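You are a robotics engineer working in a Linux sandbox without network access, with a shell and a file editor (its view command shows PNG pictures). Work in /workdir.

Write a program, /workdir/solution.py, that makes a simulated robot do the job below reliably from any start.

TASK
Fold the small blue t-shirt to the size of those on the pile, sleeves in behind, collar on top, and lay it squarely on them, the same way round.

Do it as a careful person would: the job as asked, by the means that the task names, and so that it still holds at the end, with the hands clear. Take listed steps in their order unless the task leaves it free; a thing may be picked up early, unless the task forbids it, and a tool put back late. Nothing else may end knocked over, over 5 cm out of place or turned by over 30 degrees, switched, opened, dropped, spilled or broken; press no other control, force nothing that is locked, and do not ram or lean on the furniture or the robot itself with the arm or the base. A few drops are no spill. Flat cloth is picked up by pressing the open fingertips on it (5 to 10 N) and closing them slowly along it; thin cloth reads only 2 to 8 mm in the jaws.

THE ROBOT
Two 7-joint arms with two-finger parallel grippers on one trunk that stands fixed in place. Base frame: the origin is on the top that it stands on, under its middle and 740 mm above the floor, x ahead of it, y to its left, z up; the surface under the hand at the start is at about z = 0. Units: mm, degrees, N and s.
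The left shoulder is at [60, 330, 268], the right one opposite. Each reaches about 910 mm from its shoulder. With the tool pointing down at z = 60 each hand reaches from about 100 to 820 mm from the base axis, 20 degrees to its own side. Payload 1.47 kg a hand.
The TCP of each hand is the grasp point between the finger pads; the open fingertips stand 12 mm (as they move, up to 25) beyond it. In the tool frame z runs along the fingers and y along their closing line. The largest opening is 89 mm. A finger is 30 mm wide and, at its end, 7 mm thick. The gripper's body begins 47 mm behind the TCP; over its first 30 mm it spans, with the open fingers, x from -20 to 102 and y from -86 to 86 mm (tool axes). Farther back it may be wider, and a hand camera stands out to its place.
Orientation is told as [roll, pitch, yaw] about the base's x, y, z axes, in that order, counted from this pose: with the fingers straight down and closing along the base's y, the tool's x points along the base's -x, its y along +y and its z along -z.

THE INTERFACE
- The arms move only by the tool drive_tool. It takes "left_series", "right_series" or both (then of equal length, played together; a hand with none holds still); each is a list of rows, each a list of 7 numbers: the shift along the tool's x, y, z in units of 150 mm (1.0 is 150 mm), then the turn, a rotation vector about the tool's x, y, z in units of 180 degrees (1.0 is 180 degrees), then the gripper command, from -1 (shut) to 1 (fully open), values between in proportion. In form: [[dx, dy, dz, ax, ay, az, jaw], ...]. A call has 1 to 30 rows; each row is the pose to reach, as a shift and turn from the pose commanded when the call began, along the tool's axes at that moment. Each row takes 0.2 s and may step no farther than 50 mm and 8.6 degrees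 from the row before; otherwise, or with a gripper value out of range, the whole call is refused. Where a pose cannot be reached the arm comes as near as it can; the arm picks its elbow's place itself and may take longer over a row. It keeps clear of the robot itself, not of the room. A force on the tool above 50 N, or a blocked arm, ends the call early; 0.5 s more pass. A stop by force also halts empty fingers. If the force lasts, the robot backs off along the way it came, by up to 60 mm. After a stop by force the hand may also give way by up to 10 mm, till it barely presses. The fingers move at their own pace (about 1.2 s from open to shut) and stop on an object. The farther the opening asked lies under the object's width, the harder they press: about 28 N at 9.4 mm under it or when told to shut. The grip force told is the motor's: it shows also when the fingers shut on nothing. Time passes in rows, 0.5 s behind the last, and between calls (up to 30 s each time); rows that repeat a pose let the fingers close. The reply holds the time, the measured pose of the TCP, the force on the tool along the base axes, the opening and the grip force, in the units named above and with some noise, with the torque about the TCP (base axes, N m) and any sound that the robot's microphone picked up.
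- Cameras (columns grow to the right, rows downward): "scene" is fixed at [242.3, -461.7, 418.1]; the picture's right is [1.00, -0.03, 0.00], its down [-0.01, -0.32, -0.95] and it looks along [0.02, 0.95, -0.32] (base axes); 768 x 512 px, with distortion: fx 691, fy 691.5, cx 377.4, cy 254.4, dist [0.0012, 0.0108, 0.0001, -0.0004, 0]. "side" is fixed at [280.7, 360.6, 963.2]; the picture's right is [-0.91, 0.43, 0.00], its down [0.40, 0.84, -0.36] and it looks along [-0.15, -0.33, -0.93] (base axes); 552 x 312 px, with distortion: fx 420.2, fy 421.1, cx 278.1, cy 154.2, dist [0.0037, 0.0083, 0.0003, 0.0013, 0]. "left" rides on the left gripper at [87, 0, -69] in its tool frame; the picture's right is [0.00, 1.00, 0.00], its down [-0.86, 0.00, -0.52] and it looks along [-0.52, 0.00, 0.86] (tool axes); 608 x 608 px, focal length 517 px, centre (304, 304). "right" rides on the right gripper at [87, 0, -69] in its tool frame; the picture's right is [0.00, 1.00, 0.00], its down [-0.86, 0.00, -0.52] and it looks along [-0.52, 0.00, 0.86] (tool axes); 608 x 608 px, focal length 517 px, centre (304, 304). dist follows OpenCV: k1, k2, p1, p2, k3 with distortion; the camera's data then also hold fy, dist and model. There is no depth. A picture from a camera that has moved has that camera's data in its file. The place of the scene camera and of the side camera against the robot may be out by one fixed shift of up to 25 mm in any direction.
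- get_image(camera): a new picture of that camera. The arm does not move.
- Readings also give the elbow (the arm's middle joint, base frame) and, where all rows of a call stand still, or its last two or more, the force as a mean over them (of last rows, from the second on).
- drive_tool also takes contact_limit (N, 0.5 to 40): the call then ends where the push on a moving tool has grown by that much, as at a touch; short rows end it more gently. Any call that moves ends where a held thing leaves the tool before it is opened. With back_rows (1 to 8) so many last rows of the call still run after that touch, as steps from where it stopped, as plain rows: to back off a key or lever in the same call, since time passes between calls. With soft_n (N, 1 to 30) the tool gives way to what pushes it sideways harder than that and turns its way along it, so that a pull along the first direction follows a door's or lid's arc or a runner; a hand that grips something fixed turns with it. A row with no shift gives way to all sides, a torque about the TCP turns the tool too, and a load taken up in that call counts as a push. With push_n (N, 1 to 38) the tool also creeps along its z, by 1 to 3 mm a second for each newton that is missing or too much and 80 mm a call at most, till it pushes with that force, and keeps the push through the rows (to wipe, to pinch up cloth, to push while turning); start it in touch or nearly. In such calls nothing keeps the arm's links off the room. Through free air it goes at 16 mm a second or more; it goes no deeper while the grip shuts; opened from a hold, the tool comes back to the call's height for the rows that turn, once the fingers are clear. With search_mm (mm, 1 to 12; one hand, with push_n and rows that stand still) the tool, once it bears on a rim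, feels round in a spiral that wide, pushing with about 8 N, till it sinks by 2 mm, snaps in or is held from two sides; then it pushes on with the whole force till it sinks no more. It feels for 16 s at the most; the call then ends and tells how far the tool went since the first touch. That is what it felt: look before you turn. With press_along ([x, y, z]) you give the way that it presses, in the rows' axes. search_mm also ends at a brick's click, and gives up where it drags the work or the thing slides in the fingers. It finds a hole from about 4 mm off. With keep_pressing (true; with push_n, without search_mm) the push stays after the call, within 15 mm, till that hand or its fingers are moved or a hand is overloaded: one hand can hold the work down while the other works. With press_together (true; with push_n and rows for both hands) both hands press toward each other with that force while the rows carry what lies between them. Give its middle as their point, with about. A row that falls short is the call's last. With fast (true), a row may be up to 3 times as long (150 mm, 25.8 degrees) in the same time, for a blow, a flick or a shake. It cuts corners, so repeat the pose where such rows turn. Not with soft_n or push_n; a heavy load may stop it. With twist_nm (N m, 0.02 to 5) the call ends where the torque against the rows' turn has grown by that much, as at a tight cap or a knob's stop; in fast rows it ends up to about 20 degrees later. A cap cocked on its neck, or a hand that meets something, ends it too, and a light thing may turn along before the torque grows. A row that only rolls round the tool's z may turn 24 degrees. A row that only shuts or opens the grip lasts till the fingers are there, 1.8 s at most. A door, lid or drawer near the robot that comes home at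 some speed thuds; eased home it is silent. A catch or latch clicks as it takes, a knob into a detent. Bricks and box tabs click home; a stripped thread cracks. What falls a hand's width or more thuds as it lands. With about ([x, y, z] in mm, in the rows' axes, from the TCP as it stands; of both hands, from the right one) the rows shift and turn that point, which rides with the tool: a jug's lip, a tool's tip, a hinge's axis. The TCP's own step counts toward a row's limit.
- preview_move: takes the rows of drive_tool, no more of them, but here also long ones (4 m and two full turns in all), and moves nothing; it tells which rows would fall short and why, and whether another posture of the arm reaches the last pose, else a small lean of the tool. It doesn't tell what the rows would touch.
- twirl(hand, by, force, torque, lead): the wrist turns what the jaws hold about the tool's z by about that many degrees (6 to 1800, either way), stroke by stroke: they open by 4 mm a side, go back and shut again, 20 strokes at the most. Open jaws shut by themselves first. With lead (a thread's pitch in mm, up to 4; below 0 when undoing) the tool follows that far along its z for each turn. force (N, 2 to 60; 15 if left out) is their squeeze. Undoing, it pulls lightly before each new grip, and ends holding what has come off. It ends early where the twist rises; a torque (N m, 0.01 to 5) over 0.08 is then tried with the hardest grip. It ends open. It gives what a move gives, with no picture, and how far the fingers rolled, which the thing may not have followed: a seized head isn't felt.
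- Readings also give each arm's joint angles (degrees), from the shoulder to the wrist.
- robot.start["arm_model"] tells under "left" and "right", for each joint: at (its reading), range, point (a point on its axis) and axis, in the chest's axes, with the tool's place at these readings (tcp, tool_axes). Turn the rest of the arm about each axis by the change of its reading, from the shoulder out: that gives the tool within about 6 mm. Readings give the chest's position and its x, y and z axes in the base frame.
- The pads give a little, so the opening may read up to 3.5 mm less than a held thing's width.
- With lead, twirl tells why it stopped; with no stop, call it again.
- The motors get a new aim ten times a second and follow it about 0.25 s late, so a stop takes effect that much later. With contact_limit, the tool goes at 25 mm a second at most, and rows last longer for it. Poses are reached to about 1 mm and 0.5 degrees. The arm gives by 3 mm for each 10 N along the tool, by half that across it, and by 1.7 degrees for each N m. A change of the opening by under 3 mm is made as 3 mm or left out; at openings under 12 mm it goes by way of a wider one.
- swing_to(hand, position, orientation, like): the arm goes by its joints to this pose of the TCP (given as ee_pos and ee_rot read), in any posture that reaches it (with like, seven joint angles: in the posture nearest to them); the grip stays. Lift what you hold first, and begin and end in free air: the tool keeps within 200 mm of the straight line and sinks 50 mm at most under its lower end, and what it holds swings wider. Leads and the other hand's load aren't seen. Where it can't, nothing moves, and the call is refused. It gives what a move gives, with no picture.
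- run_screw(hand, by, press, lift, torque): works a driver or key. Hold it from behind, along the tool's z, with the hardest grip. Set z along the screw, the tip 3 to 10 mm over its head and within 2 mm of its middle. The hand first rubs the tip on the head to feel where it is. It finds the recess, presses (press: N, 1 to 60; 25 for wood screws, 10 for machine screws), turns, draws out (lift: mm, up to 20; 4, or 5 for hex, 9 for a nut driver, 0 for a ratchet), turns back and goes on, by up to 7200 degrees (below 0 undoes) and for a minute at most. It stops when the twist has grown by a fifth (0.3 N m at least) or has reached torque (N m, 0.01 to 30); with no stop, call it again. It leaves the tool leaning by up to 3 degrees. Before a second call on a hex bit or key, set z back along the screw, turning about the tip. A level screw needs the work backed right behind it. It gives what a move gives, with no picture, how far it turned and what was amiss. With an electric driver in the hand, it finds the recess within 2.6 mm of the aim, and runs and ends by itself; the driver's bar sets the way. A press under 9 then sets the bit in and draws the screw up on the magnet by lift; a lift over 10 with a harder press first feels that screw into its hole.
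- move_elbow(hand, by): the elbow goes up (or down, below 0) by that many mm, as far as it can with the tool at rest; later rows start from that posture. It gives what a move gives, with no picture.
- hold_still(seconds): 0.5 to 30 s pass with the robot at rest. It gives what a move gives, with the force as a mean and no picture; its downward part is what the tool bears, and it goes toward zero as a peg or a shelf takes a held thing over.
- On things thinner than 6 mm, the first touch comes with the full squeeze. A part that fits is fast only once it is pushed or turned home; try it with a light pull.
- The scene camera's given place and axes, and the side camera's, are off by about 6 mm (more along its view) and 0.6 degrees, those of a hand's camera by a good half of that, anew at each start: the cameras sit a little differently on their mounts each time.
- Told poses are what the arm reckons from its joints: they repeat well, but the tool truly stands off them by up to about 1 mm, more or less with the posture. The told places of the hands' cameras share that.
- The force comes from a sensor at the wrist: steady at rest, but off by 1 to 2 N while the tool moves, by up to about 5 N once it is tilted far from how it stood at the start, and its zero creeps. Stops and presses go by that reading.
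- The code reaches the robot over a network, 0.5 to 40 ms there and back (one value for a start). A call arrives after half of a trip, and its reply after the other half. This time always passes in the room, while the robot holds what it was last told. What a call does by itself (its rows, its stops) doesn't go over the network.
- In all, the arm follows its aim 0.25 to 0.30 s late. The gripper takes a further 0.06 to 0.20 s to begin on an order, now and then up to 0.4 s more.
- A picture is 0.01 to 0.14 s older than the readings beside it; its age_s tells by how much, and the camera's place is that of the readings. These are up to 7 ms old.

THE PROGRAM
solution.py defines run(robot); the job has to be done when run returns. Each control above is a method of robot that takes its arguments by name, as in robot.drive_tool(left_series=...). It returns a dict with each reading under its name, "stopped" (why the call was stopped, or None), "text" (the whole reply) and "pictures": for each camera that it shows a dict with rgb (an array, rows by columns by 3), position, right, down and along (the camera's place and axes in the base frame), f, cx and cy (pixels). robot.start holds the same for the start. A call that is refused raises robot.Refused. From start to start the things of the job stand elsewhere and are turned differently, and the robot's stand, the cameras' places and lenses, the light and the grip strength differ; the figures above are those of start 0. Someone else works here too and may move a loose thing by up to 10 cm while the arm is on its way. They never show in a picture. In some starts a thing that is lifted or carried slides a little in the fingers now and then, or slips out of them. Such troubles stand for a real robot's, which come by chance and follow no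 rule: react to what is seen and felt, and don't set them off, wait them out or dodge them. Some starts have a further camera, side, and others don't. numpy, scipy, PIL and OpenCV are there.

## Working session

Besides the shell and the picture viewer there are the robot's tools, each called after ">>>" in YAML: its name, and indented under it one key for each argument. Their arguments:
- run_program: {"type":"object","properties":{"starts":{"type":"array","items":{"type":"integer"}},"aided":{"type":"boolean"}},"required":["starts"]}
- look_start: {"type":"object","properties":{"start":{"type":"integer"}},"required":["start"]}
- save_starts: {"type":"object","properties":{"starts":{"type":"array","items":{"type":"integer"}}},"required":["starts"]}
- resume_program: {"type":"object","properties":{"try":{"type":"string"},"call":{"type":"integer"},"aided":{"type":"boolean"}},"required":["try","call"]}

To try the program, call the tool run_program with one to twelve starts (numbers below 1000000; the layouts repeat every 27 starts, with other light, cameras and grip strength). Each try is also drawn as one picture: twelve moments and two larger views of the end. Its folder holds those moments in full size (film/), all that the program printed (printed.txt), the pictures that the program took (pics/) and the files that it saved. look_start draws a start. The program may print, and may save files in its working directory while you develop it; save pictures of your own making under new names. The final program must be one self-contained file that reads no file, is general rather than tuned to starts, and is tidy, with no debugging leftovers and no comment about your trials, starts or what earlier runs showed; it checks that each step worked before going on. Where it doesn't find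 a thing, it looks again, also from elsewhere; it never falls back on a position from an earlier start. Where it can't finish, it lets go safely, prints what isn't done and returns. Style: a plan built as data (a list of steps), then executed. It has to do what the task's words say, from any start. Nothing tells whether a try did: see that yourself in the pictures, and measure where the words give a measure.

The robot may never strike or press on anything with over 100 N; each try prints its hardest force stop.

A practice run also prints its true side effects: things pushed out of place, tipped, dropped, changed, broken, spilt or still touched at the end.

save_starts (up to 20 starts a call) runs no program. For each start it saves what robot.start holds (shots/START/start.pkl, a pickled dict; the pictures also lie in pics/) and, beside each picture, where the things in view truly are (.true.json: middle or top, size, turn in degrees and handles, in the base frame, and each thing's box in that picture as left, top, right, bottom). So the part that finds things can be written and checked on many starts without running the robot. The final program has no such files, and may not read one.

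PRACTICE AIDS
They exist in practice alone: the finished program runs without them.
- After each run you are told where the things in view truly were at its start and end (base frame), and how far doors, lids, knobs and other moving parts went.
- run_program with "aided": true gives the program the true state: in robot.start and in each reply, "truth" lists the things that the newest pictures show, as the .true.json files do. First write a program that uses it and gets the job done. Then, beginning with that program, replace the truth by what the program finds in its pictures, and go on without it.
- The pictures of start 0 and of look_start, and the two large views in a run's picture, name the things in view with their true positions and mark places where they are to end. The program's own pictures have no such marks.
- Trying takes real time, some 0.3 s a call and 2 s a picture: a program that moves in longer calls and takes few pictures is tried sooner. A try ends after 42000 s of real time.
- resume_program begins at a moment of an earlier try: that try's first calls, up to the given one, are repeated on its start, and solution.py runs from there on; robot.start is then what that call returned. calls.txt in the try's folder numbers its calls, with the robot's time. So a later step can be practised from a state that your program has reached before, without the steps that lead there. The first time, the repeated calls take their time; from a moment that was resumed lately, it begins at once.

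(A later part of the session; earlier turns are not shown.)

View /workdir/tmp/s.png

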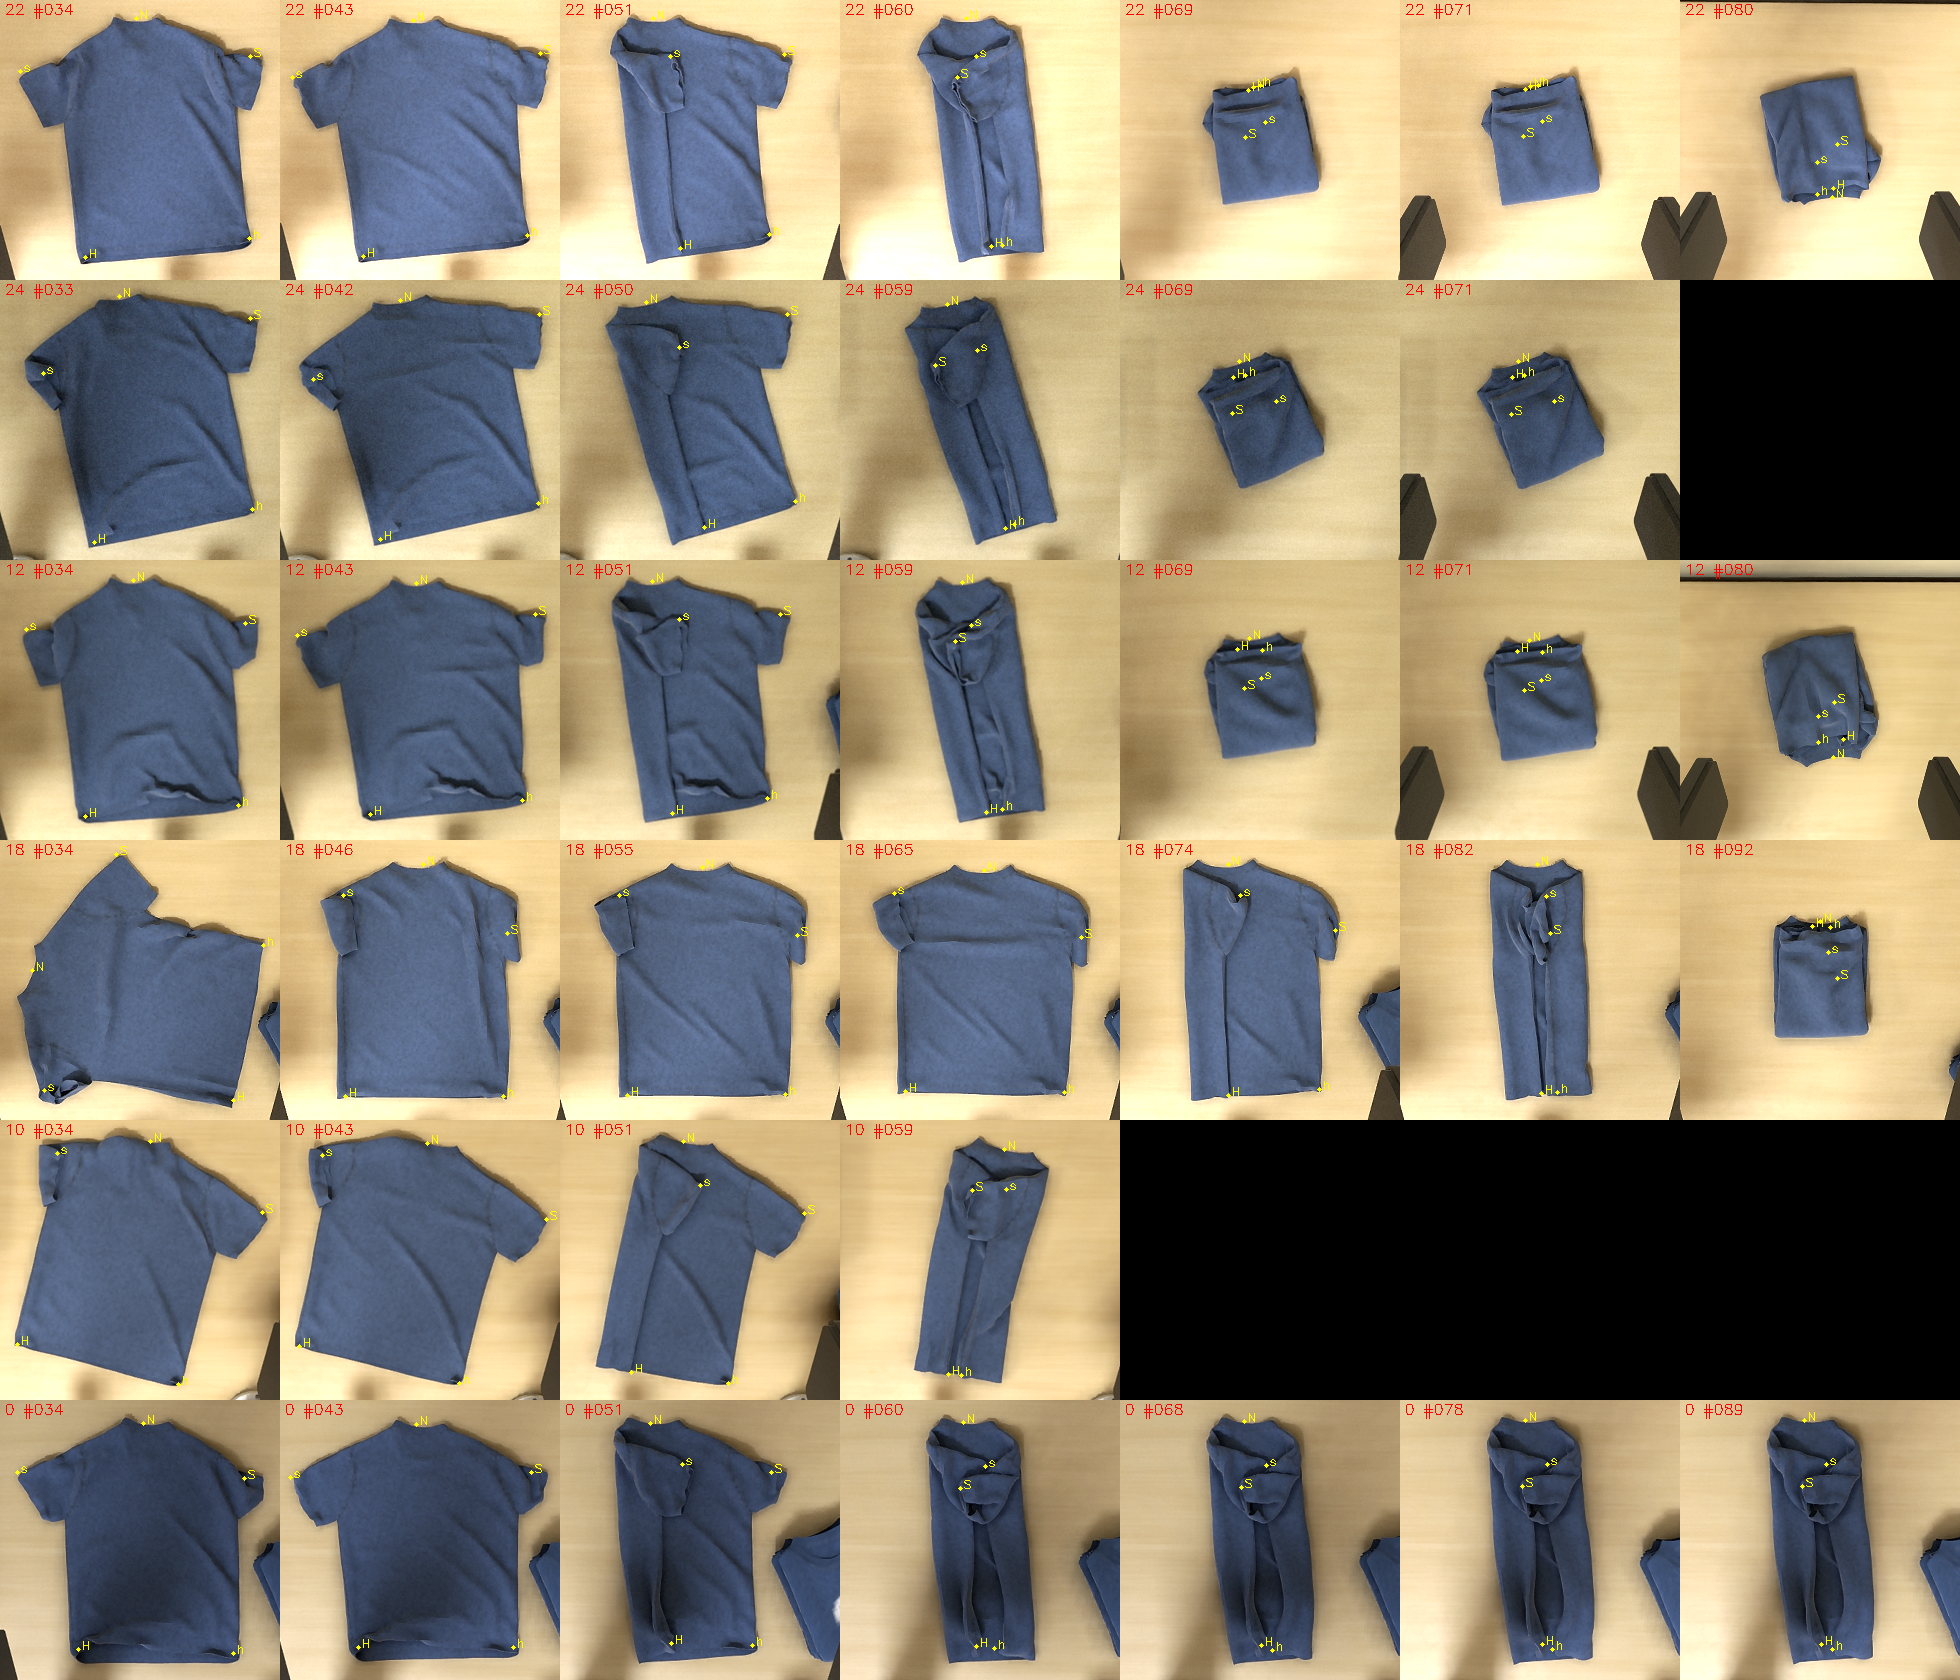

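```bash
cd /workdir; rm -f tmp/s.png; python stg.py 016 3 10 0.55 3 21 11 5 15; grep -E "^(SITE|MERIT|PILE|STATE)" runs/016_start{9,11,5,0,15}/log.txt | cut -c6-200; for s in 9 11 5; do echo == $s; grep -E "^(FRAME|SIDE|PACKET|FIT)" runs/015_start$s/log.txt | tail -n +4| cut -c1-150 | sed 's/\. / /g; s/  */ /g; s/top.*//' | uniq; done
```

```text
016_start9/log.txt:PILE [ 434.8 -125.6] -19.82311478289418 179.5631579293791 217.50618394125158 49.34900191719839 0.9276912580632801 wall 786.0
016_start9/log.txt:STATE 34280 0.29 up False [394.9 282.9] 89 misfit 43.4 sleeves -52.0
016_start9/log.txt:SITE [595.5 121. ] -39 [15.8  3.6  3.   6.9]
016_start9/log.txt:STATE 93136 0.39 up True [287.2 489.4] 119 misfit 18.16 sleeves -2.0
016_start9/log.txt:STATE 135208 0.65 down False [602.8 100. ] -39 misfit 0.42 sleeves 54.0
016_start9/log.txt:MERIT [  7.9   3.  -35.8]
016_start9/log.txt:STATE 139052 0.62 down False [565.  149.9] -35 misfit 1.16 sleeves 66.0
016_start9/log.txt:STATE 140096 0.63 down False [570.1 151.8] -35 misfit 1.24 sleeves 70.0
016_start9/log.txt:STATE 138560 0.64 down False [563.1 143.4] -36 misfit 1.48 sleeves 82.0
016_start11/log.txt:PILE [402.7 -48.7] -2.6189095426591464 180.31853895573715 216.940940721292 56.44901899008272 0.9289728554300936 wall 788.0
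016_start11/log.txt:STATE 34272 0.29 up False [470.3 346.5] 67 misfit 43.25 sleeves -50.0
016_start11/log.txt:SITE [640.5 161. ] -45 [15.8  6.6  3.   6.2]
016_start11/log.txt:STATE 106244 0.4 up True [389.4 568.3] 105 misfit 6.72 sleeves 22.0
016_start11/log.txt:STATE 128608 0.6 down False [611.6 154.6] -49 misfit 0.46 sleeves -2.0
016_start11/log.txt:STATE 133720 0.71 down False [609.6 186.1] -43 misfit 1.16 sleeves 28.0
016_start11/log.txt:STATE 143428 0.76 down False [653.2 157.8] -44 misfit 0.58 sleeves 56.0
016_start11/log.txt:MERIT [ 7.5  3.  -1.8]
016_start5/log.txt:PILE [231.9  11. ] -26.081997397484113 178.68069322030226 214.86821503718184 52.44307908548643 0.93413344409489 wall 786.0
016_start5/log.txt:STATE 34236 0.27 up False [358.8 429.7] 102 misfit 43.31 sleeves -52.0
016_start5/log.txt:SITE [659.2 230.2] -18 [12.   7.9  3.  15. ]
016_start5/log.txt:STATE 92428 0.39 up False [278.9 477.5] 136 misfit 18.16 sleeves -18.0
016_start5/log.txt:STATE 118576 0.44 down False [682.3 255.4] -15 misfit 0.88 sleeves 18.0
016_start5/log.txt:MERIT [ 7.9  3.  16.8]
016_start0/log.txt:PILE [ 311.4 -100.7] 21.42649792543036 181.1199996170653 217.84785846872288 45.6456061422723 0.9279055024762305 wall 686.0
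016_start0/log.txt:STATE 34532 0.3 up False [290.6 295.1] 87 misfit 43.38 sleeves -52.0
016_start0/log.txt:SITE [620.5 175.1] -1 [11.8  0.  23.8  1.8]
016_start0/log.txt:STATE 100028 0.46 up True [148.8 277.6] 156 misfit 18.16 sleeves 8.0
016_start0/log.txt:STATE 137460 0.68 down False [617.7 193.6] 2 misfit 0.4 sleeves 52.0
016_start0/log.txt:MERIT [ -1.6  22.7 -14.1]
016_start15/log.txt:PILE [ 279.2 -229.5] -8.907147787756902 181.08716220221504 216.42984750162256 55.62849330324872 0.9262957300838242 wall 588.0
016_start15/log.txt:STATE 35340 0.31 up False [165.7 227.3] 82 misfit 43.21 sleeves -50.0
016_start15/log.txt:SITE [489.2 174.8] 18 [ 22.5 -10.4   3.   -3. ]
016_start15/log.txt:STATE 106692 0.5 up True [ 19.5 151.5] 168 misfit 7.84 sleeves 2.0
016_start15/log.txt:STATE 141296 0.7 down False [469.9 196.9] 22 misfit 0.51 sleeves 66.0
016_start15/log.txt:MERIT [-14.1  -2.5  -6.5]
== 9
FRAME [581.2 106.2] -38.9 L [145 237 211 153 155 153 153 155.] R [111 169 213 179 157 155 155 159.] 
SIDE 1 crease 92.36753866380155 cuff [227 124.] corner (np.float64(155.0), np.float64(439.0))
FIT 22 0.0 {'left': [[348, 484, 24, -39, 0, 0, 0], [268, 377, 41, -39, -9, 9, 30]]}
FRAME [577.3 110.1] -39.5 L [127 183 217 165 97 91 81 75.] R [117 179 217 183 159 155 153 157.] 
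SIDE 1 crease 92.36753866380155 cuff [209 156.] corner (np.float64(77.0), np.float64(443.0))
FIT 25 0.0 {'left': [[585, 365, 24, -39, 0, 0, 0], [445, 194, 40, -39, 0, 0, 30]]}
FRAME [576.4 114.3] -39.0 L [ 89 91 99 105 105 97 87 79.] R [127 189 219 181 159 155 153 157.] 
SIDE 1 crease 92.36753866380155 cuff [ 97 130.] corner (np.float64(82.0), np.float64(437.0))
FRAME [578.9 117.2] -37.2 L [ 87 91 101 107 107 105 95 87.] R [119 179 221 185 155 149 145 147.] 
SIDE -1 crease 92.36753866380155 cuff [219 154.] corner (np.float64(147.0), np.float64(445.0))
FIT 10 0.0 {'left': [[165, 256, 28, -37, -22, 17, 0], [234, 349, 43, -37, -19, 19, 30]], 'right': [[327, 42, 25, -37, 2, -2, 0], [470, 230, 45, -37, 9
FRAME [577.3 121.7] -35.6 L [ 89 95 103 111 111 107 99 89.] R [ 95 101 101 97 95 89 81 71.] 
SIDE -1 crease 92.36753866380155 cuff [103 130.] corner (np.float64(71.0), np.float64(445.0))
FIT -4 0.0 {'left': [[275, 435, 27, 50, -11, -13, 0], [598, 166, 53, 50, -19, -19, 30]], 'right': [[195, 338, 24, 50, 0, 0, 0], [512, 69, 48, 50, 0, 0
FRAME [564.1 123.5] -38.7 L [ 91 99 105 103 -299 -299 -299 -299.] R [ 101 103 103 107 -299 -299 -299 -299.] 
PACKET 204.0 219.0 0.92 3.3
FRAME [564.1 123.5] -38.7 L [ 91 99 105 103 -299 -299 -299 -299.] R [ 101 103 103 107 -299 -299 -299 -299.] 
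PACKET 204.0 219.0 0.92 3.3
FIT 25 0.0 {'left': [[399, 256, 24, 51, 0, 0, 0], [697, 99, 34, -111, 0, 0, 30]]}
FRAME [461.1 170.6] -198.5 L [ 93 99 103 101 -299 -299 -299 -299.] R [ 99 101 103 103 -299 -299 -299 -299.] 
PACKET 202.0 227.0 0.92 3.7
FRAME [461.1 170.6] -198.5 L [ 93 99 103 101 -299 -299 -299 -299.] R [ 99 101 103 103 -299 -299 -299 -299.] 
PACKET 202.0 227.0 0.92 3.7
FIT 20 0.0 {'left': [[694, 174, 24, 72, 0, 0, 0], [351, -13, 101, 70, 0, 0, 30]], 'right': [[645, 28, 24, -108, 0, 0, 0], [299, -158, 101, -110, 0, 0,
== 11
FIT 22 0.0 {'left': [[714, 400, 25, 137, 2, -2, 0], [709, 427, 36, 137, 0, 0, 30]], 'right': [[416, 137, 24, 137, 0, 0, 0], [418, 115, 40, 137, -9, -9
FRAME [652.9 187.5] -42.9 L [137 229 209 153 155 159 163 117.] R [143 233 219 169 165 161 155 157.] 
FRAME [652.9 187.7] -42.3 L [141 231 211 155 159 163 167 111.] R [141 231 219 167 161 157 151 153.] 
SIDE 1 crease 91.93534397269146 cuff [219 122.] corner (np.float64(165.0), np.float64(413.0))
FIT 13 0.0 {'left': [[475, 563, 28, -42, -17, 15, 0], [365, 455, 38, -42, 0, 0, 30]]}
FRAME [650.6 191.3] -44.6 L [129 187 205 159 91 83 75 69.] R [143 233 219 163 161 157 153 153.] 
SIDE 1 crease 91.93534397269146 cuff [215 144.] corner (np.float64(70.0), np.float64(433.0))
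FIT 25 0.0 {'left': [[694, 441, 24, 135, 0, 0, 0], [530, 274, 40, 135, 0, 0, 30]]}
FRAME [651.4 194.1] -44.3 L [ 97 105 93 95 95 85 75 71.] R [143 233 219 165 159 157 153 151.] 
SIDE 1 crease 91.93534397269146 cuff [ 97 130.] corner (np.float64(71.0), np.float64(431.0))
FRAME [660.6 203.7] -41.3 L [85 95 89 91 93 89 81 79.] R [139 223 227 169 161 155 149 143.] 
SIDE -1 crease 91.93534397269146 cuff [231 136.] corner (np.float64(145.0), np.float64(445.0))
FIT 14 0.0 {'left': [[255, 377, 27, 139, -11, 10, 0], [326, 466, 38, 139, 0, 0, 30]], 'right': [[408, 127, 26, -41, 6, -5, 0], [575, 314, 49, -41, 30,
FRAME [660 211.8] -36.6 L [ 83 95 91 97 103 99 93 95.] R [87 95 89 83 75 71 65 63.] 
SIDE -1 crease 91.93534397269146 cuff [ 91 130.] corner (np.float64(63.0), np.float64(449.0))
FIT 2 0.0 {'left': [[367, 518, 24, 50, 0, 0, 0], [673, 269, 51, 50, -9, -9, 30]], 'right': [[275, 436, 28, 50, 19, 23, 0], [606, 163, 53, 50, 19, 19, 
FRAME [642.9 206.2] -43.1 L [ 87 95 89 85 -299 -299 -299 -299.] R [ 87 93 93 93 -299 -299 -299 -299.] 
PACKET 186.0 231.0 0.91 6.3
FRAME [642.9 206.2] -43.1 L [ 87 95 89 85 -299 -299 -299 -299.] R [ 87 93 93 93 -299 -299 -299 -299.] 
PACKET 186.0 231.0 0.91 6.3
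FIT 25 0.0 {'left': [[479, 359, 24, -133, 0, 0, 0], [674, 256, 34, 63, 0, 0, 30]]}
FRAME [461.4 392.9] 145.7 L [ 89 95 93 81 -299 -299 -299 -299.] R [ 87 95 95 95 -299 -299 -299 -299.] 
PACKET 188.0 241.0 0.89 1.0
FRAME [461.4 392.9] 145.7 L [ 89 95 93 81 -299 -299 -299 -299.] R [ 87 95 95 95 -299 -299 -299 -299.] 
PACKET 188.0 241.0 0.89 1.0
FIT 12 0.0 {'left': [[694, 319, 24, 56, 0, 0, 0], [281, 25, 108, 88, 0, 0, 30]], 'right': [[611, 196, 28, -118, 9, 18, 0], [276, -115, 108, -92, 0, 0,
FRAME [477.7 393.6] 143.9 L [ 89 95 93 83 -299 -299 -299 -299.] R [ 87 95 93 95 -299 -299 -299 -299.] 
PACKET 188.0 238.0 0.9 2.6
FIT 6 0.0 {'left': [[704, 311, 26, 54, 5, 7, 0], [282, 26, 108, 88, 0, 0, 30]], 'right': [[616, 192, 28, 54, 17, 23, 0], [277, -122, 112, 88, 0, 20, 3
== 5
FIT 25 0.0 {'left': [[618, 482, 24, -18, 0, 0, 0], [624, 507, 36, -18, 0, 0, 30]], 'right': [[456, 150, 24, -18, 0, 0, 0], [489, 83, 36, -18, 0, 0, 30
FRAME [687.7 277.3] -7.3 L [123 223 199 155 155 155 157 3.] R [101 203 221 169 163 157 149 147.] 
FRAME [687.7 277.3] -7.4 L [123 223 199 153 155 153 155 3.] R [101 203 221 169 163 157 149 149.] 
SIDE 1 crease 92.11706420574308 cuff [223 102.] corner (np.float64(155.0), np.float64(409.0))
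FIT 25 0.0 {'left': [[321, 474, 24, -7, 0, 0, 0], [304, 342, 38, -7, 0, 0, 30]]}
FRAME [687.7 274.6] -9.2 L [115 221 203 139 113 101 89 79.] R [101 211 219 167 163 155 149 151.] 
SIDE 1 crease 92.11706420574308 cuff [217 120.] corner (np.float64(83.0), np.float64(429.0))
FIT 25 0.0 {'left': [[603, 501, 24, -9, 0, 0, 0], [565, 266, 40, -9, 0, 0, 30]]}
FRAME [689.3 277 ] -9.1 L [101 103 105 107 107 107 93 81.] R [ 99 207 221 167 163 157 151 153.] 
SIDE 1 crease 92.11706420574308 cuff [105 130.] corner (np.float64(87.0), np.float64(429.0))
FRAME [690 282.7] -10.5 L [95 95 95 95 95 93 79 65.] R [111 235 227 177 175 171 165 169.] 
SIDE -1 crease 92.11706420574308 cuff [231 128.] corner (np.float64(169.0), np.float64(433.0))
FIT 17 0.0 {'right': [[257, 198, 26, 169, -7, 1, 0], [280, 354, 43, 169, 9, 9, 30]], 'left': [[524, 86, 25, -11, -2, 0, 0], [572, 347, 40, -11, 0, 0, 
FRAME [691.2 286.5] -6.2 L [ 91 99 103 103 103 103 91 79.] R [91 95 95 91 89 87 81 75.] 
SIDE -1 crease 92.11706420574308 cuff [ 95 130.] corner (np.float64(77.0), np.float64(441.0))
FIT 14 0.0 {'left': [[274, 397, 26, 82, -1, -10, 0], [679, 338, 48, 82, 0, 0, 30]], 'right': [[255, 281, 24, -90, 0, 0, 0], [656, 215, 59, -98, 30, 30
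FRAME [680.5 279.2] -9.9 L [ 97 97 99 105 -299 -299 -299 -299.] R [ 97 97 99 103 -299 -299 -299 -299.] 
PACKET 198.0 225.0 0.92 4.9
FRAME [680.5 279.2] -9.9 L [ 97 97 99 105 -299 -299 -299 -299.] R [ 97 97 99 103 -299 -299 -299 -299.] 
PACKET 198.0 225.0 0.92 4.9
FIT 22 0.0 {'left': [[466, 317, 24, -100, 0, 0, 0], [607, 234, 34, 64, 0, 0, 30]]}
FRAME [392.6 360.8] 147.4 L [ 97 97 99 99 -299 -299 -299 -299.] R [ 95 97 99 99 -299 -299 -299 -299.] 
PACKET 196.0 237.0 0.92 1.5
FRAME [392.6 360.8] 147.4 L [ 97 97 99 99 -299 -299 -299 -299.] R [ 95 97 99 99 -299 -299 -299 -299.] 
PACKET 196.0 237.0 0.92 1.5
FIT 13 0.0 {'left': [[629, 303, 26, 57, -6, -9, 0], [159, 135, 106, 64, -9, -5, 30]], 'right': [[546, 173, 25, 57, 2, 3, 0], [100, -6, 111, 64, -27, 1
```

View /workdir/tmp/s.png

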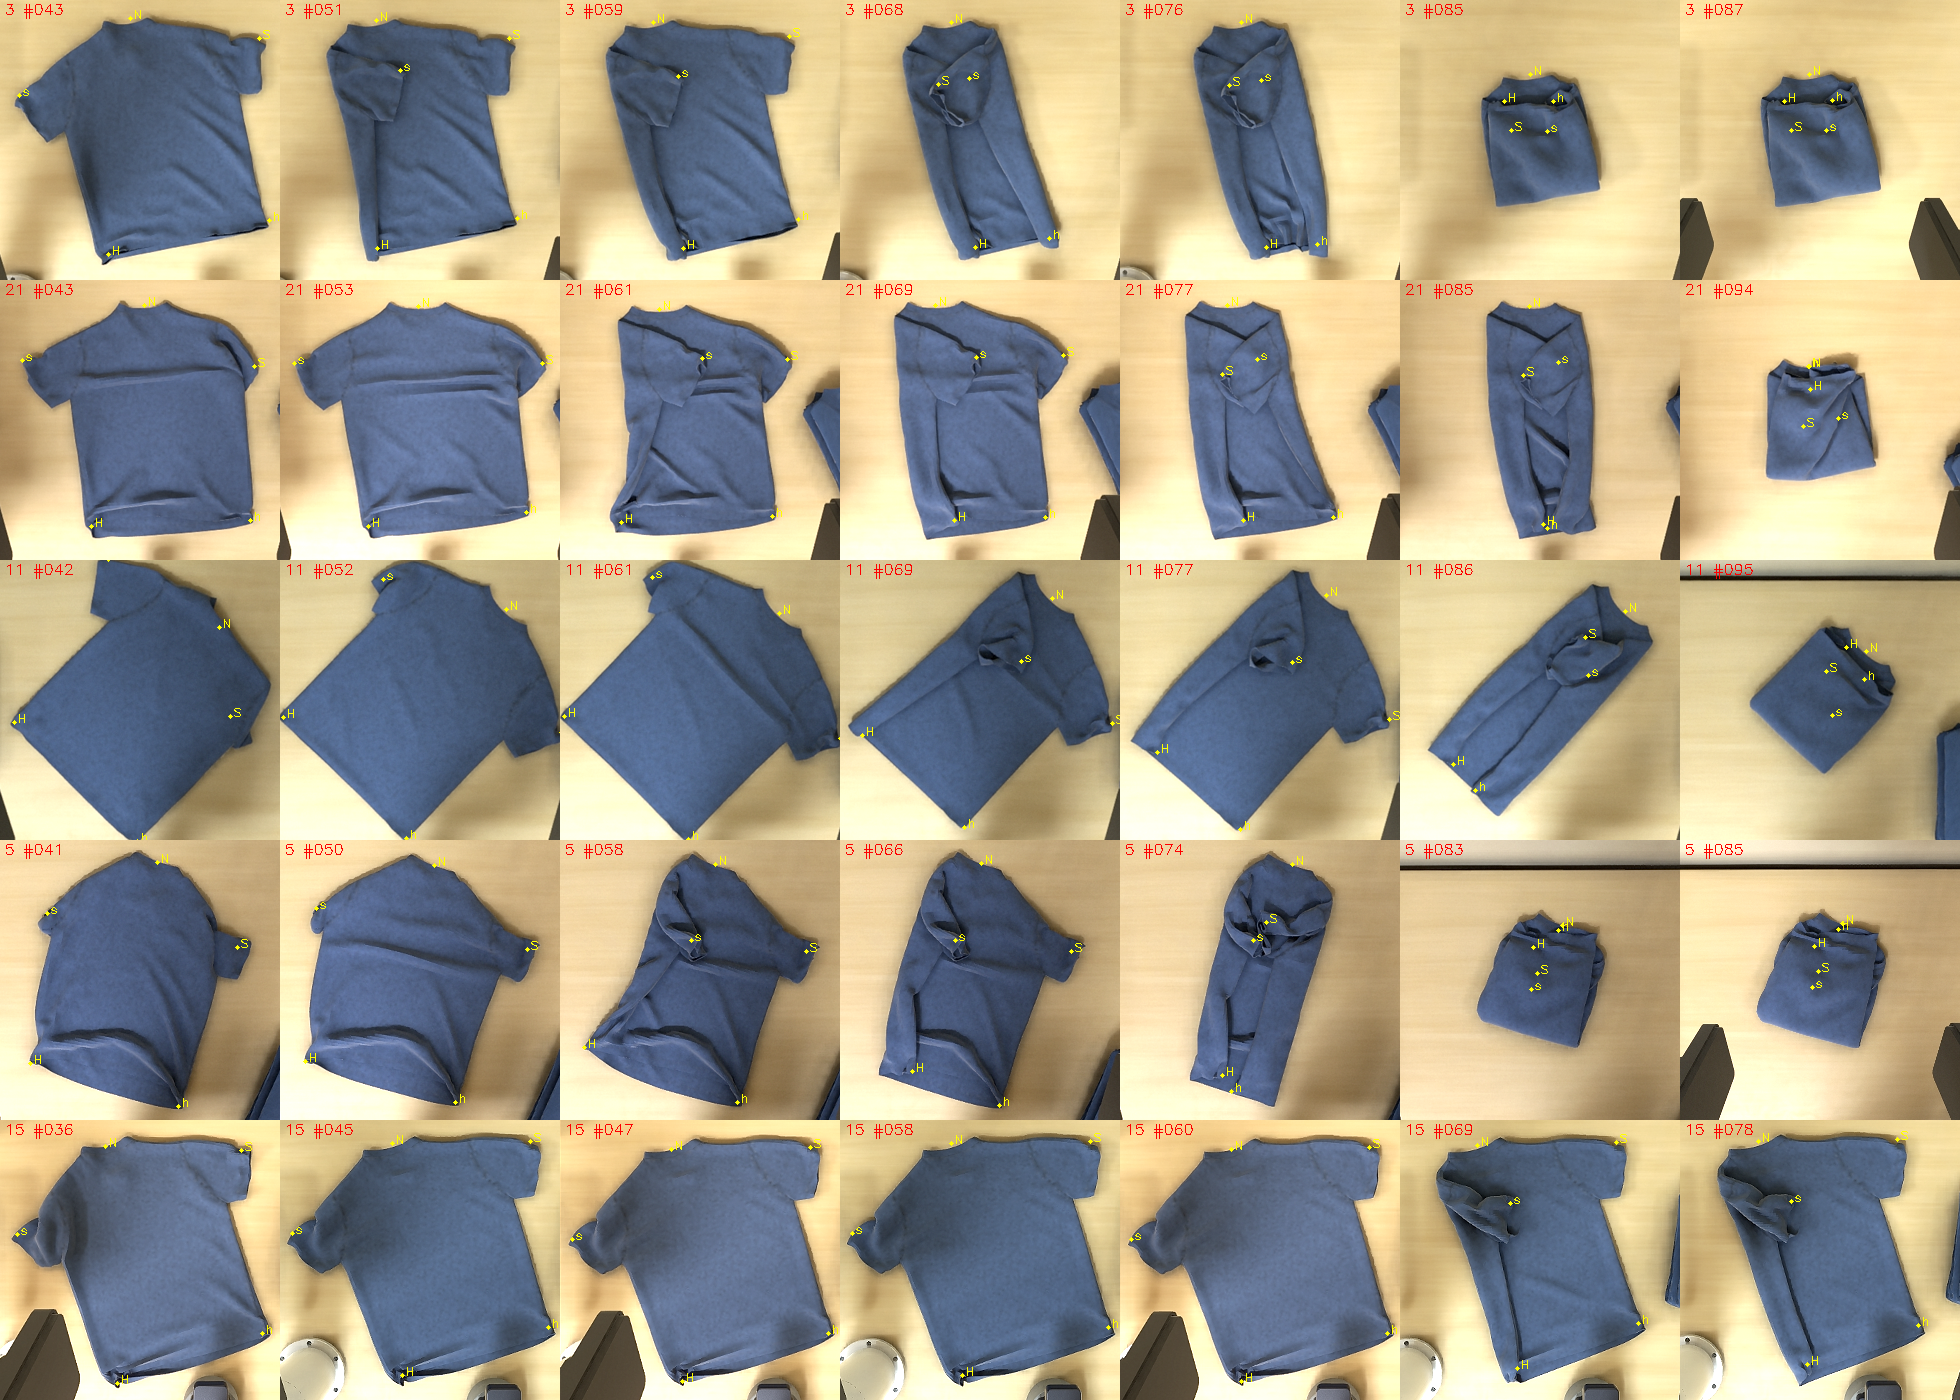

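```bash
cd /workdir; awk '/STEP fold the hem/{f=1} f' runs/016_start0/log.txt | grep -v "^FRAME" | cut -c1-260 | head -24; echo; awk '/STEP fold the hem/{f=1} f' runs/016_start10/log.txt | grep -v "^FRAME" | cut -c1-260 | head -14; echo;  awk '/STEP fold one side/{f=1} f' runs/016_start15/log.txt | grep -v "^FRAME" | cut -c1-330 | head -24; cat tmp/t5.py; cat fake.py | head -80
```

```text
STEP fold the hem up
FIT -5 0.0 {'left': [[177, 203, 27, 92, 0, 17, 0], [612, 242, 56, 92, 27, 0, 30]], 'right': [[184, 100, 28, -88, -1, 20, 0], [618, 131, 57, -88, 19, 19, 30]]}
#69 [3030s t=159.1] travel n=6 l:[176 200 137.1] [-0 17 -88] F[-0.8, 4.6, 1.1] o42.1 g0.0 r:[185 90 134.8] [0 -20 92] F[1.2, -4.9, -0.5] o42.4 g0.1
      T [191 155 4] [200 176 17] [527 167 22] [486 211 42] [606 207 2] 0.48 46.0 q [-14 -97 63 162 49 106 91] [-14 -52 79 142 78 60 106]
#70 [3048s t=161.4] pinch n=3 l:[174 201 43.6] [-1 17 -88] F[0.8, 4.8, 1.2] o41.6 g0.1 r:[183 92 41.4] [-0 -20 92] F[-0.4, -5.6, -0.4] o42.4 g0.0
      T [191 155 4] [200 176 17] [527 167 22] [486 211 42] [606 207 2] 0.48 46.0 q [27 -31 38 175 15 47 139] [-24 -53 99 142 96 52 96]
#71 [3109s t=163.8] pinch n=5 l:[175 205 31.0] [-0 17 -88] F[0.4, 3.8, 2.6] o0.0 g22.3 r:[183 96 30.4] [0 -20 92] F[0.3, -4.1, 0.1] o0.0 g22.8
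      T [190 157 4] [200 177 17] [527 167 22] [486 211 42] [606 207 2] 0.48 46.0 q [26 -28 40 176 15 42 140] [-26 -54 101 141 97 51 95]
MISS the fingers catch no cloth
#72 [3130s t=164.6] let_go n=1 l:[176 204 51.2] [-0 17 -88] F[0.9, 9.8, 4.6] o0.0 g22.0 r:[185 96 50.5] [-0 -21 92] F[-0.4, -10.1, -4.1] o0.0 g21.9
      T [190 157 4] [200 176 17] [527 167 22] [486 211 42] [606 207 2] 0.48 46.0 q [28 -34 37 175 16 49 138] [-23 -52 97 142 94 52 97]
#73 [3143s t=166.0] let_go n=1 l:[176 205 51.0] [0 16 -88] F[0.9, 8.7, 3.6] o41.6 g0.1 r:[184 97 51.0] [-0 -21 92] F[-0.6, -9.2, -3.2] o42.1 g0.1
      T [190 157 4] [200 176 17] [527 167 22] [486 211 42] [606 207 2] 0.48 46.0 q [29 -35 37 176 16 49 138] [-23 -52 98 142 94 52 97]
#74 [3149s t=167.4] let_go n=4 l:[176 203 198.2] [-0 16 -88] F[0.6, 13.4, 2.7] o41.6 g0.1 r:[186 98 199.0] [-0 -22 92] F[0.0, -14.0, -2.6] o42.1 g0.1
      T [190 157 4] [200 176 17] [527 167 22] [486 211 42] [606 207 2] 0.48 46.0 q [29 -56 24 160 9 85 132] [-10 -52 69 138 70 65 111]
#75 [3155s t=169.2] park n=6 l:[312 321 481.4] [-1 -0 179] F[-0.2, 0.8, 0.3] o88.8 g0.1 r:[313 -326 483.8] [-0 -0 -180] F[0.4, -0.6, -0.5] o88.3 g0.1
      T [190 157 4] [200 176 17] [527 167 22] [486 211 42] [606 207 2] 0.48 46.0 q [54 -41 -24 103 -17 114 27] [6 -34 -3 104 -1 110 3]
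#76 [3161s t=171.1] straighten n=0 l:[310 330 479.7] [0 0 -180] F[-0.1, 0.4, 0.2] o88.8 g0.1 r:[312 -326 483.5] [0 -0 -180] F[0.1, -0.3, -0.1] o88.3 g0.0
      T [190 157 4] [200 176 17] [527 167 22] [486 211 42] [606 207 2] 0.48 46.0 q [0 -35 0 105 0 109 0] [6 -34 -2 104 -2 110 3]
#77 [3165s t=172.4] travel n=3 l:[441 200 576.3] [-0 31 180] F[-0.3, 0.5, 0.3] o88.8 g0.1 r:[312 -327 483.4] [0 -0 -180] F[0.3, -0.2, -0.2] o88.3 g0.0
      T [190 157 4] [200 176 17] [527 167 22] [486 211 42] [606 207 2] 0.48 46.0 q [0 -26 16 93 -2 82 16] [6 -34 -2 104 -2 110 3]
#78 pic find_shirt left
FIT 0 0.0 {'left': [[177, 206, 27, 91, 0, 17, 0], [611, 242, 56, 91, 27, 0, 30]], 'right': [[180, 101, 28, -87, -1, 20, 0], [617, 131, 57, -89, 19, 19, 30]]}
#79 [3176s t=174.6] travel n=6 l:[177 203 137.2] [0 17 -88] F[-0.1, 3.8, 2.6] o41.6 g0.1 r:[181 92 137.4] [0 -20 92] F[0.4, -4.3, -1.9] o42.1 g0.0

STEP fold the hem up
FIT 22 0.0 {'left': [[173, 17, 25, 75, -1, -2, 0], [590, -76, 48, 75, 0, 0, 30]], 'right': [[156, -100, 24, -95, 0, 0, 0], [555, -188, 53, -105, 13, 0, 30]]}
#60 [2471s t=136.9] travel n=5 l:[173 20 133.4] [-0 -3 -105] F[0.1, -0.2, 0.2] o41.5 g0.1 r:[155 -99 134.0] [0 0 85] F[-0.1, -0.2, 0.0] o41.9 g0.1
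      T [158 -50 17] [160 -27 19] [497 -132 18] [494 -70 28] [569 -128 2] 0.48 37.0 q [-3 -55 67 150 56 70 101] [7 -69 58 162 53 80 118]
#61 [2505s t=139.5] pinch n=3 l:[173 20 39.9] [-0 -3 -105] F[0.0, -0.2, 0.0] o41.5 g0.1 r:[155 -100 41.4] [0 0 85] F[0.1, -0.2, 0.4] o41.9 g0.0
      T [158 -50 17] [160 -27 19] [497 -132 18] [494 -70 28] [569 -128 2] 0.48 37.0 q [-12 -50 89 153 71 55 95] [27 -26 52 171 40 33 135]
#62 [2612s t=142.3] pinch n=5 l:[173 18 28.4] [-0 -3 -105] F[-1.0, 0.9, 8.3] o2.8 g27.3 r:[156 -99 28.8] [0 0 85] F[0.3, -1.1, 7.6] o2.8 g28.1
      T [146 -54 18] [150 -21 19] [487 -130 18] [483 -68 28] [561 -124 2] 0.47 37.0 q [-15 -49 93 152 74 54 94] [25 -21 54 171 39 27 136]
#63 [2643s t=142.9] put_down n=16 l:[173 18 28.9] [-0 -3 -105] F[-0.3, 0.2, 2.4] o2.8 g28.1 r:[156 -99 29.7] [0 0 85] F[0.4, -0.6, 2.9] o2.8 g28.0
    STOP stopped in row 1 (right hand): the arm was blocked (arm near the robot's body); the commanded pose is now the measured one
      T [147 -53 17] [150 -21 19] [487 -130 18] [483 -68 28] [561 -124 2] 0.47 37.0 q [-14 -49 92 152 74 54 94] [25 -21 54 171 39 28 136]
SETBACK Could not fold the hem up: stopped in row 1 (right hand): the arm was blocked (arm near the robot's body); the commanded pose is now the measured one.

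#64 [2679s t=143.7] let_go n=1 l:[172 17 49.0] [-0 -3 -105] F[0.1, -0.5, 0.4] o2.8 g27.8 r:[157 -100 48.2] [0 -0 85] F[0.3, -0.3, 0.4] o2.8 g28.2

STEP fold one side and its sleeve in
SIDE 1 crease 92 cuff [225. 126.] corner [158. 413.]
PREVIEW right hand would fall short: row 2 (row 2: the arm would meet the robot's body; short by 12.0 mm and 0.0 degrees; another posture of the arm reaches the last pose)
FIT -3 12.0 {'left': [[272, 349, 25, 22, -2, -1, 0], [366, 112, 40, 22, 0, 0, 30]], 'right': [[48, 187, 24, 22, 0, 0, 0], [89, 45, 42, 22, -9, -9, 30]]}
PREVIEW right hand would fall short: row 4 (row 4: the arm would meet the robot's body; short by 12.0 mm and 0.0 degrees; another posture of the arm reaches the last pose)
FIT -6 12.0 {'left': [[272, 349, 25, -157, -2, -1, 0], [366, 112, 40, -158, 0, 0, 30]], 'right': [[48, 187, 24, 22, 0, 0, 0], [89, 45, 42, 22, -9, -9, 30]]}
PREVIEW right hand would fall short: row 4 (row 4: the arm would meet the robot's body; short by 12.0 mm and 0.0 degrees; another posture of the arm reaches the last pose)
FIT -6 12.0 {'left': [[272, 349, 25, 22, -2, -1, 0], [366, 112, 40, 22, 0, 0, 30]], 'right': [[48, 187, 24, 202, 0, 0, 0], [101, 42, 47, 202, -42, 0, 30]]}
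PREVIEW right hand would fall short: row 4 (row 4: the arm would meet the robot's body; short by 12.0 mm and 0.0 degrees; another posture of the arm reaches the last pose)
FIT -9 12.0 {'left': [[272, 349, 25, -157, -2, -1, 0], [366, 112, 40, -158, 0, 0, 30]], 'right': [[48, 187, 24, 202, 0, 0, 0], [101, 42, 47, 202, -42, 0, 30]]}
#48 [2239s t=125.8] travel n=6 l:[273 350 133.0] [-0 -2 -158] F[0.1, 0.1, 0.1] o42.2 g0.0 r:[47 185 133.4] [-0 -0 -158] F[-0.4, 0.2, 0.1] o42.2 g0.1
      T [133 -100 19] [46 165 22] [303 365 5] [471 -68 10] [467 184 2] 0.95 23.0 q [47 -72 -52 166 -48 82 58] [-31 -31 114 113 34 58 46]
#49 [2243s t=126.8] pinch n=3 l:[273 349 100.8] [-0 -3 -158] F[0.2, 0.1, 0.3] o42.2 g0.1 r:[47 185 119.9] [-0 -0 -158] F[-0.3, -0.1, 0.0] o42.2 g0.0
    NOTE right hand out of reach, approached as far as the arm can: row 1 (row 1: the arm would meet the other arm; short by 19.0 mm and 0.0 degrees)
      T [133 -100 19] [46 165 22] [303 365 5] [471 -68 10] [467 184 2] 0.95 23.0 q [52 -77 -63 168 -59 84 63] [-33 -31 118 114 34 56 46]
#50 [2250s t=129.2] pinch n=5 l:[272 349 89.3] [-0 -2 -158] F[0.1, 0.1, 0.2] o0.0 g22.6 r:[47 184 107.7] [-0 -0 -158] F[-0.5, 0.2, -0.2] o0.0 g20.5
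      T [133 -100 19] [46 165 22] [303 365 5] [471 -68 10] [467 184 2] 0.95 23.0 q [51 -76 -66 170 -62 82 63] [-34 -32 119 114 36 55 45]
MISS the fingers catch no cloth
#51 [2253s t=130.2] let_go n=2 l:[272 349 89.3] [-0 -2 -158] F[0.1, 0.0, 0.3] o0.0 g22.9 r:[48 185 107.2] [0 -0 -158] F[-0.6, -0.1, -0.5] o0.0 g20.5
    STOP stopped in row 1 (left hand): the arm was blocked (arm near the other arm); the commanded pose is now the measured one
      T [133 -100 19] [46 165 22] [303 365 5] [471 -68 10] [467 184 2] 0.95 23.0 q [51 -76 -66 170 -62 82 63] [-38 -29 124 115 31 53 48]
#52 [2257s t=131.8] let_go n=1 l:[272 349 89.3] [-0 -2 -158] F[0.1, 0.1, 0.2] o41.9 g0.0 r:[48 185 107.0] [0 -0 -158] F[-0.4, -0.1, -0.1] o41.9 g0.1
      T [133 -100 19] [46 165 22] [303 365 5] [471 -68 10] [467 184 2] 0.95 23.0 q [51 -76 -66 170 -62 82 63] [-38 -29 124 115 31 53 48]
#53 [2263s t=133.4] let_go n=3 l:[272 349 200.1] [-0 -2 -158] F[0.2, 0.3, -0.2] o41.9 g0.1 r:[49 184 200.2] [0 -0 -158] F[-0.8, 0.0, -0.2] o41.9 g0.1
"""Offline dry run with a drawn shirt that follows the steps."""
import os,sys,time; sys.path.insert(0,'/workdir')
exec(open('/workdir/tmp/p1.py').read().split("if __name__")[0])
os.chdir('/workdir/tmp')
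from fake import Fake
exec(open('/workdir/solution.py').read())
J={}
_init=Job.__init__
def init(self,r): _init(self,r); J['j']=self; J['stage']=0
Job.__init__=init
_pd=Job.put_down
def pd(self,*a):
    f=sys._getframe(1); n=f.f_code.co_name; _pd(self,*a); k=J['stage']
    if n=='lay_out': J['lay']=f.f_locals['lay']; J['stage']=min(k+1,2)
    if n=='fold_side': J['stage']=3 if f.f_locals['side']>0 else 4
    if n in('fold_hem','turn_round'): J['stage']=5; J['packet']=self.frame
    if n=='stack': J['stage']=7
Job.put_down=pd
src=pickle.load(open('/workdir/runs/007_start24/v_003_run_left.pkl','rb')); sv=View(src,8); heap=outline(min(patches(sv.cloth,9000),key=lambda p:norm(GRID[p].mean(0)-[325,50])))-[325,50]
s1=pickle.load(open('/workdir/runs/007_start24/v_015_look_left.pkl','rb')); laid=Frame((260+417,113),0).from_table(outline(patches(View(s1,5).cloth,9000)[0]))
def draw(st):
    room,pf,T=truth_room(st); w=WALL.get(st,782); yb=YB[st]; c=np.array(T['own_corners'])[:,:2]; ang=heading(np.array(T['neck'][:2])-T['centre'][:2])-80.5
    def pics(s,P,h):
        im=np.full((608,608,3),(190,165,115),np.uint8)
        def poly(pts,z,col): cv2.fillPoly(im,[np.clip(project(P,np.c_[pts,np.full(len(pts),z)]),-3000,3000).astype(np.int32)],col)
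        poly(rect((w-306,yb),250,200,0),30,(120,90,40)); poly(rect((w,0),20,3000,0),0,(20,20,20)); poly(rect((w-61,yb+10),100,160,0),0,(250,250,250))
        B=(55,70,110); k=J["stage"]; f=J["lay"].frame if k else None; f=J['packet'] if k==5 else f
        circ=np.array([0,143])+32*toward(np.arange(0,360,20))
        for z in(0,30,62): poly(pf.to_table([(94,0),(94,229),(-94,229),(-94,0)]),z,B)
        poly(pf.to_table(circ),62,(220,220,215))
        if k==0: poly(turned(heap,ang)+T['centre'][:2],8,B)
        elif k==1: poly(f.to_table(laid),4,B)
        elif k<6:
            S=resample(SHAPE,4)
            if k>=3: S[:,0]=np.minimum(S[:,0],90-12*S[:,1]/445)
            if k>=4: S[:,0]=np.maximum(S[:,0],-90+12*S[:,1]/445)
            if k>=5: S[:,1]=np.minimum(S[:,1],215)
            poly(f.to_table(S),4,B)
        return im
    return pics
for st in map(int,sys.argv[1:]):
    F=Fake(st,draw(st)); t=time.time(); _LOG=open(f'log{st}.txt','w'); VAR.clear(); VARIANTS.clear(); VAR.update(eval(os.environ.get("V","{}"))); run(F); _LOG.flush()
    L=open(f'log{st}.txt').read().split('\n'); builtins.print(st,f"cpu {time.time()-t:.0f} sim {F.st['time_s']:.0f}",' '.join(l.split()[0][:1]+':'+(l.split()[-1][:5] if l[:3]=='LAY' else l[8:] if l[:4]=='SETB' else l.split()[1]) for l in L if l[:4] in('LAY ','FIT ','SETB','NOWA','CRAS','FINA')),[l for l in L if l[:4]=='SITE'])
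"""Kinematic stand-in for the robot: checks rows and reach offline; pictures come from a callback."""
import pickle, json, glob, numpy as np, cv2
from scipy.spatial.transform import Rotation as Rot
R0=np.diag([-1.,1,-1])
class Fake:
    class Refused(Exception): pass
    def __init__(s, start, pics=None):
        s.start=pickle.load(open(f'/workdir/shots/{start}/start.pkl','rb'))
        s.start['truth']=json.load(open(f'/workdir/shots/{start}/pics/000_scene.true.json'))['things']
        s.st={k:v for k,v in s.start.items() if k not in('pictures','arm_model')}; s.st['text']=''; s.pics=pics
        s.p={h:np.array(s.st[h+'_ee_pos']) for h in('left','right')}; s.R={h:Rot.from_euler('xyz',s.st[h+'_ee_rot'],degrees=True).as_matrix()@R0 for h in s.p}
        s.trace=[]
    def drive_tool(s,left_series=None,right_series=None,**k):
        f=3 if k.get('fast') else 1
        if left_series and right_series: assert len(left_series)==len(right_series)
        n=len(left_series or right_series); assert 1<=n<=30
        if k.get('contact_limit'): left_series=left_series[:3]; right_series=right_series[:3]; n=len(left_series)
        s.st['stopped']='touch' if k.get('contact_limit') else None
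        tr=[{h:(s.p[h],s.R[h]) for h in s.p} for _ in range(n)]
        for h,rows in(('left',left_series),('right',right_series)):
            if not rows: continue
            a=np.array(rows); prev=np.zeros(7)
            for i,r in enumerate(a):
                assert np.linalg.norm(r[:3]-prev[:3])*150<=50*f, 'step'
                assert np.degrees((Rot.from_rotvec(prev[3:6]*np.pi).inv()*Rot.from_rotvec(r[3:6]*np.pi)).magnitude())<=8.6*f,'turn'
                assert -1<=r[6]<=1; prev=r
                tr[i][h]=(s.p[h]+s.R[h]@r[:3]*150,s.R[h]@Rot.from_rotvec(r[3:6]*np.pi).as_matrix())
            s.p[h],s.R[h]=tr[-1][h]
            if k.get('push_n') and s.p[h][2]<60: s.p[h]=np.r_[s.p[h][:2],26.]
            s.st[h+'_ee_pos']=s.p[h].round(1).tolist(); s.st[h+'_ee_rot']=Rot.from_matrix(s.R[h]@R0).as_euler('xyz',degrees=True).tolist()
            s.st[h+'_opening']=max(3.,(a[-1,6]+1)*44.5); m=1 if h=='left' else -1; s.sp=getattr(s,'sp',{}); b=np.degrees(np.arctan2(s.p[h][1]-330*m,s.p[h][0]-60)); q=s.sp.get(h,None)
            if q is None: q=np.degrees(np.arctan2(s.start[h+'_ee_pos'][1]-330*m,s.start[h+'_ee_pos'][0]-60))+m*s.start[h+'_joint angles'][6]
            for t in tr: y=np.degrees(np.arctan2(t[h][1][1,1],t[h][1][0,1]))+90; q+=(y-q+180)%360-180
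            s.sp[h]=q; s.st[h+'_joint angles']=[0]*6+[m*(q-b)]
        s.trace+=tr; s.st['time_s']+=0.5+0.2*n
        return dict(s.st)
    def preview_move(s,**k): return {'text':'ok'}
    def swing_to(s,**k): return dict(s.st)
    def hold_still(s,seconds): return dict(s.st)
    def camera(s,h):
        R=s.R[h]; return dict(position=s.p[h]+R@[87,0,-69],right=R[:,1],down=R@[-.8564,0,-.5164],along=R@[-.5164,0,.8564],f=516.9,cx=304.,cy=304.)
    def get_image(s,camera):
        if camera in s.p: P=s.camera(camera); P['rgb']=s.pics(s,P,camera)
        else: P=s.start['pictures'][camera]
        return dict(s.st,pictures={camera:P})
```

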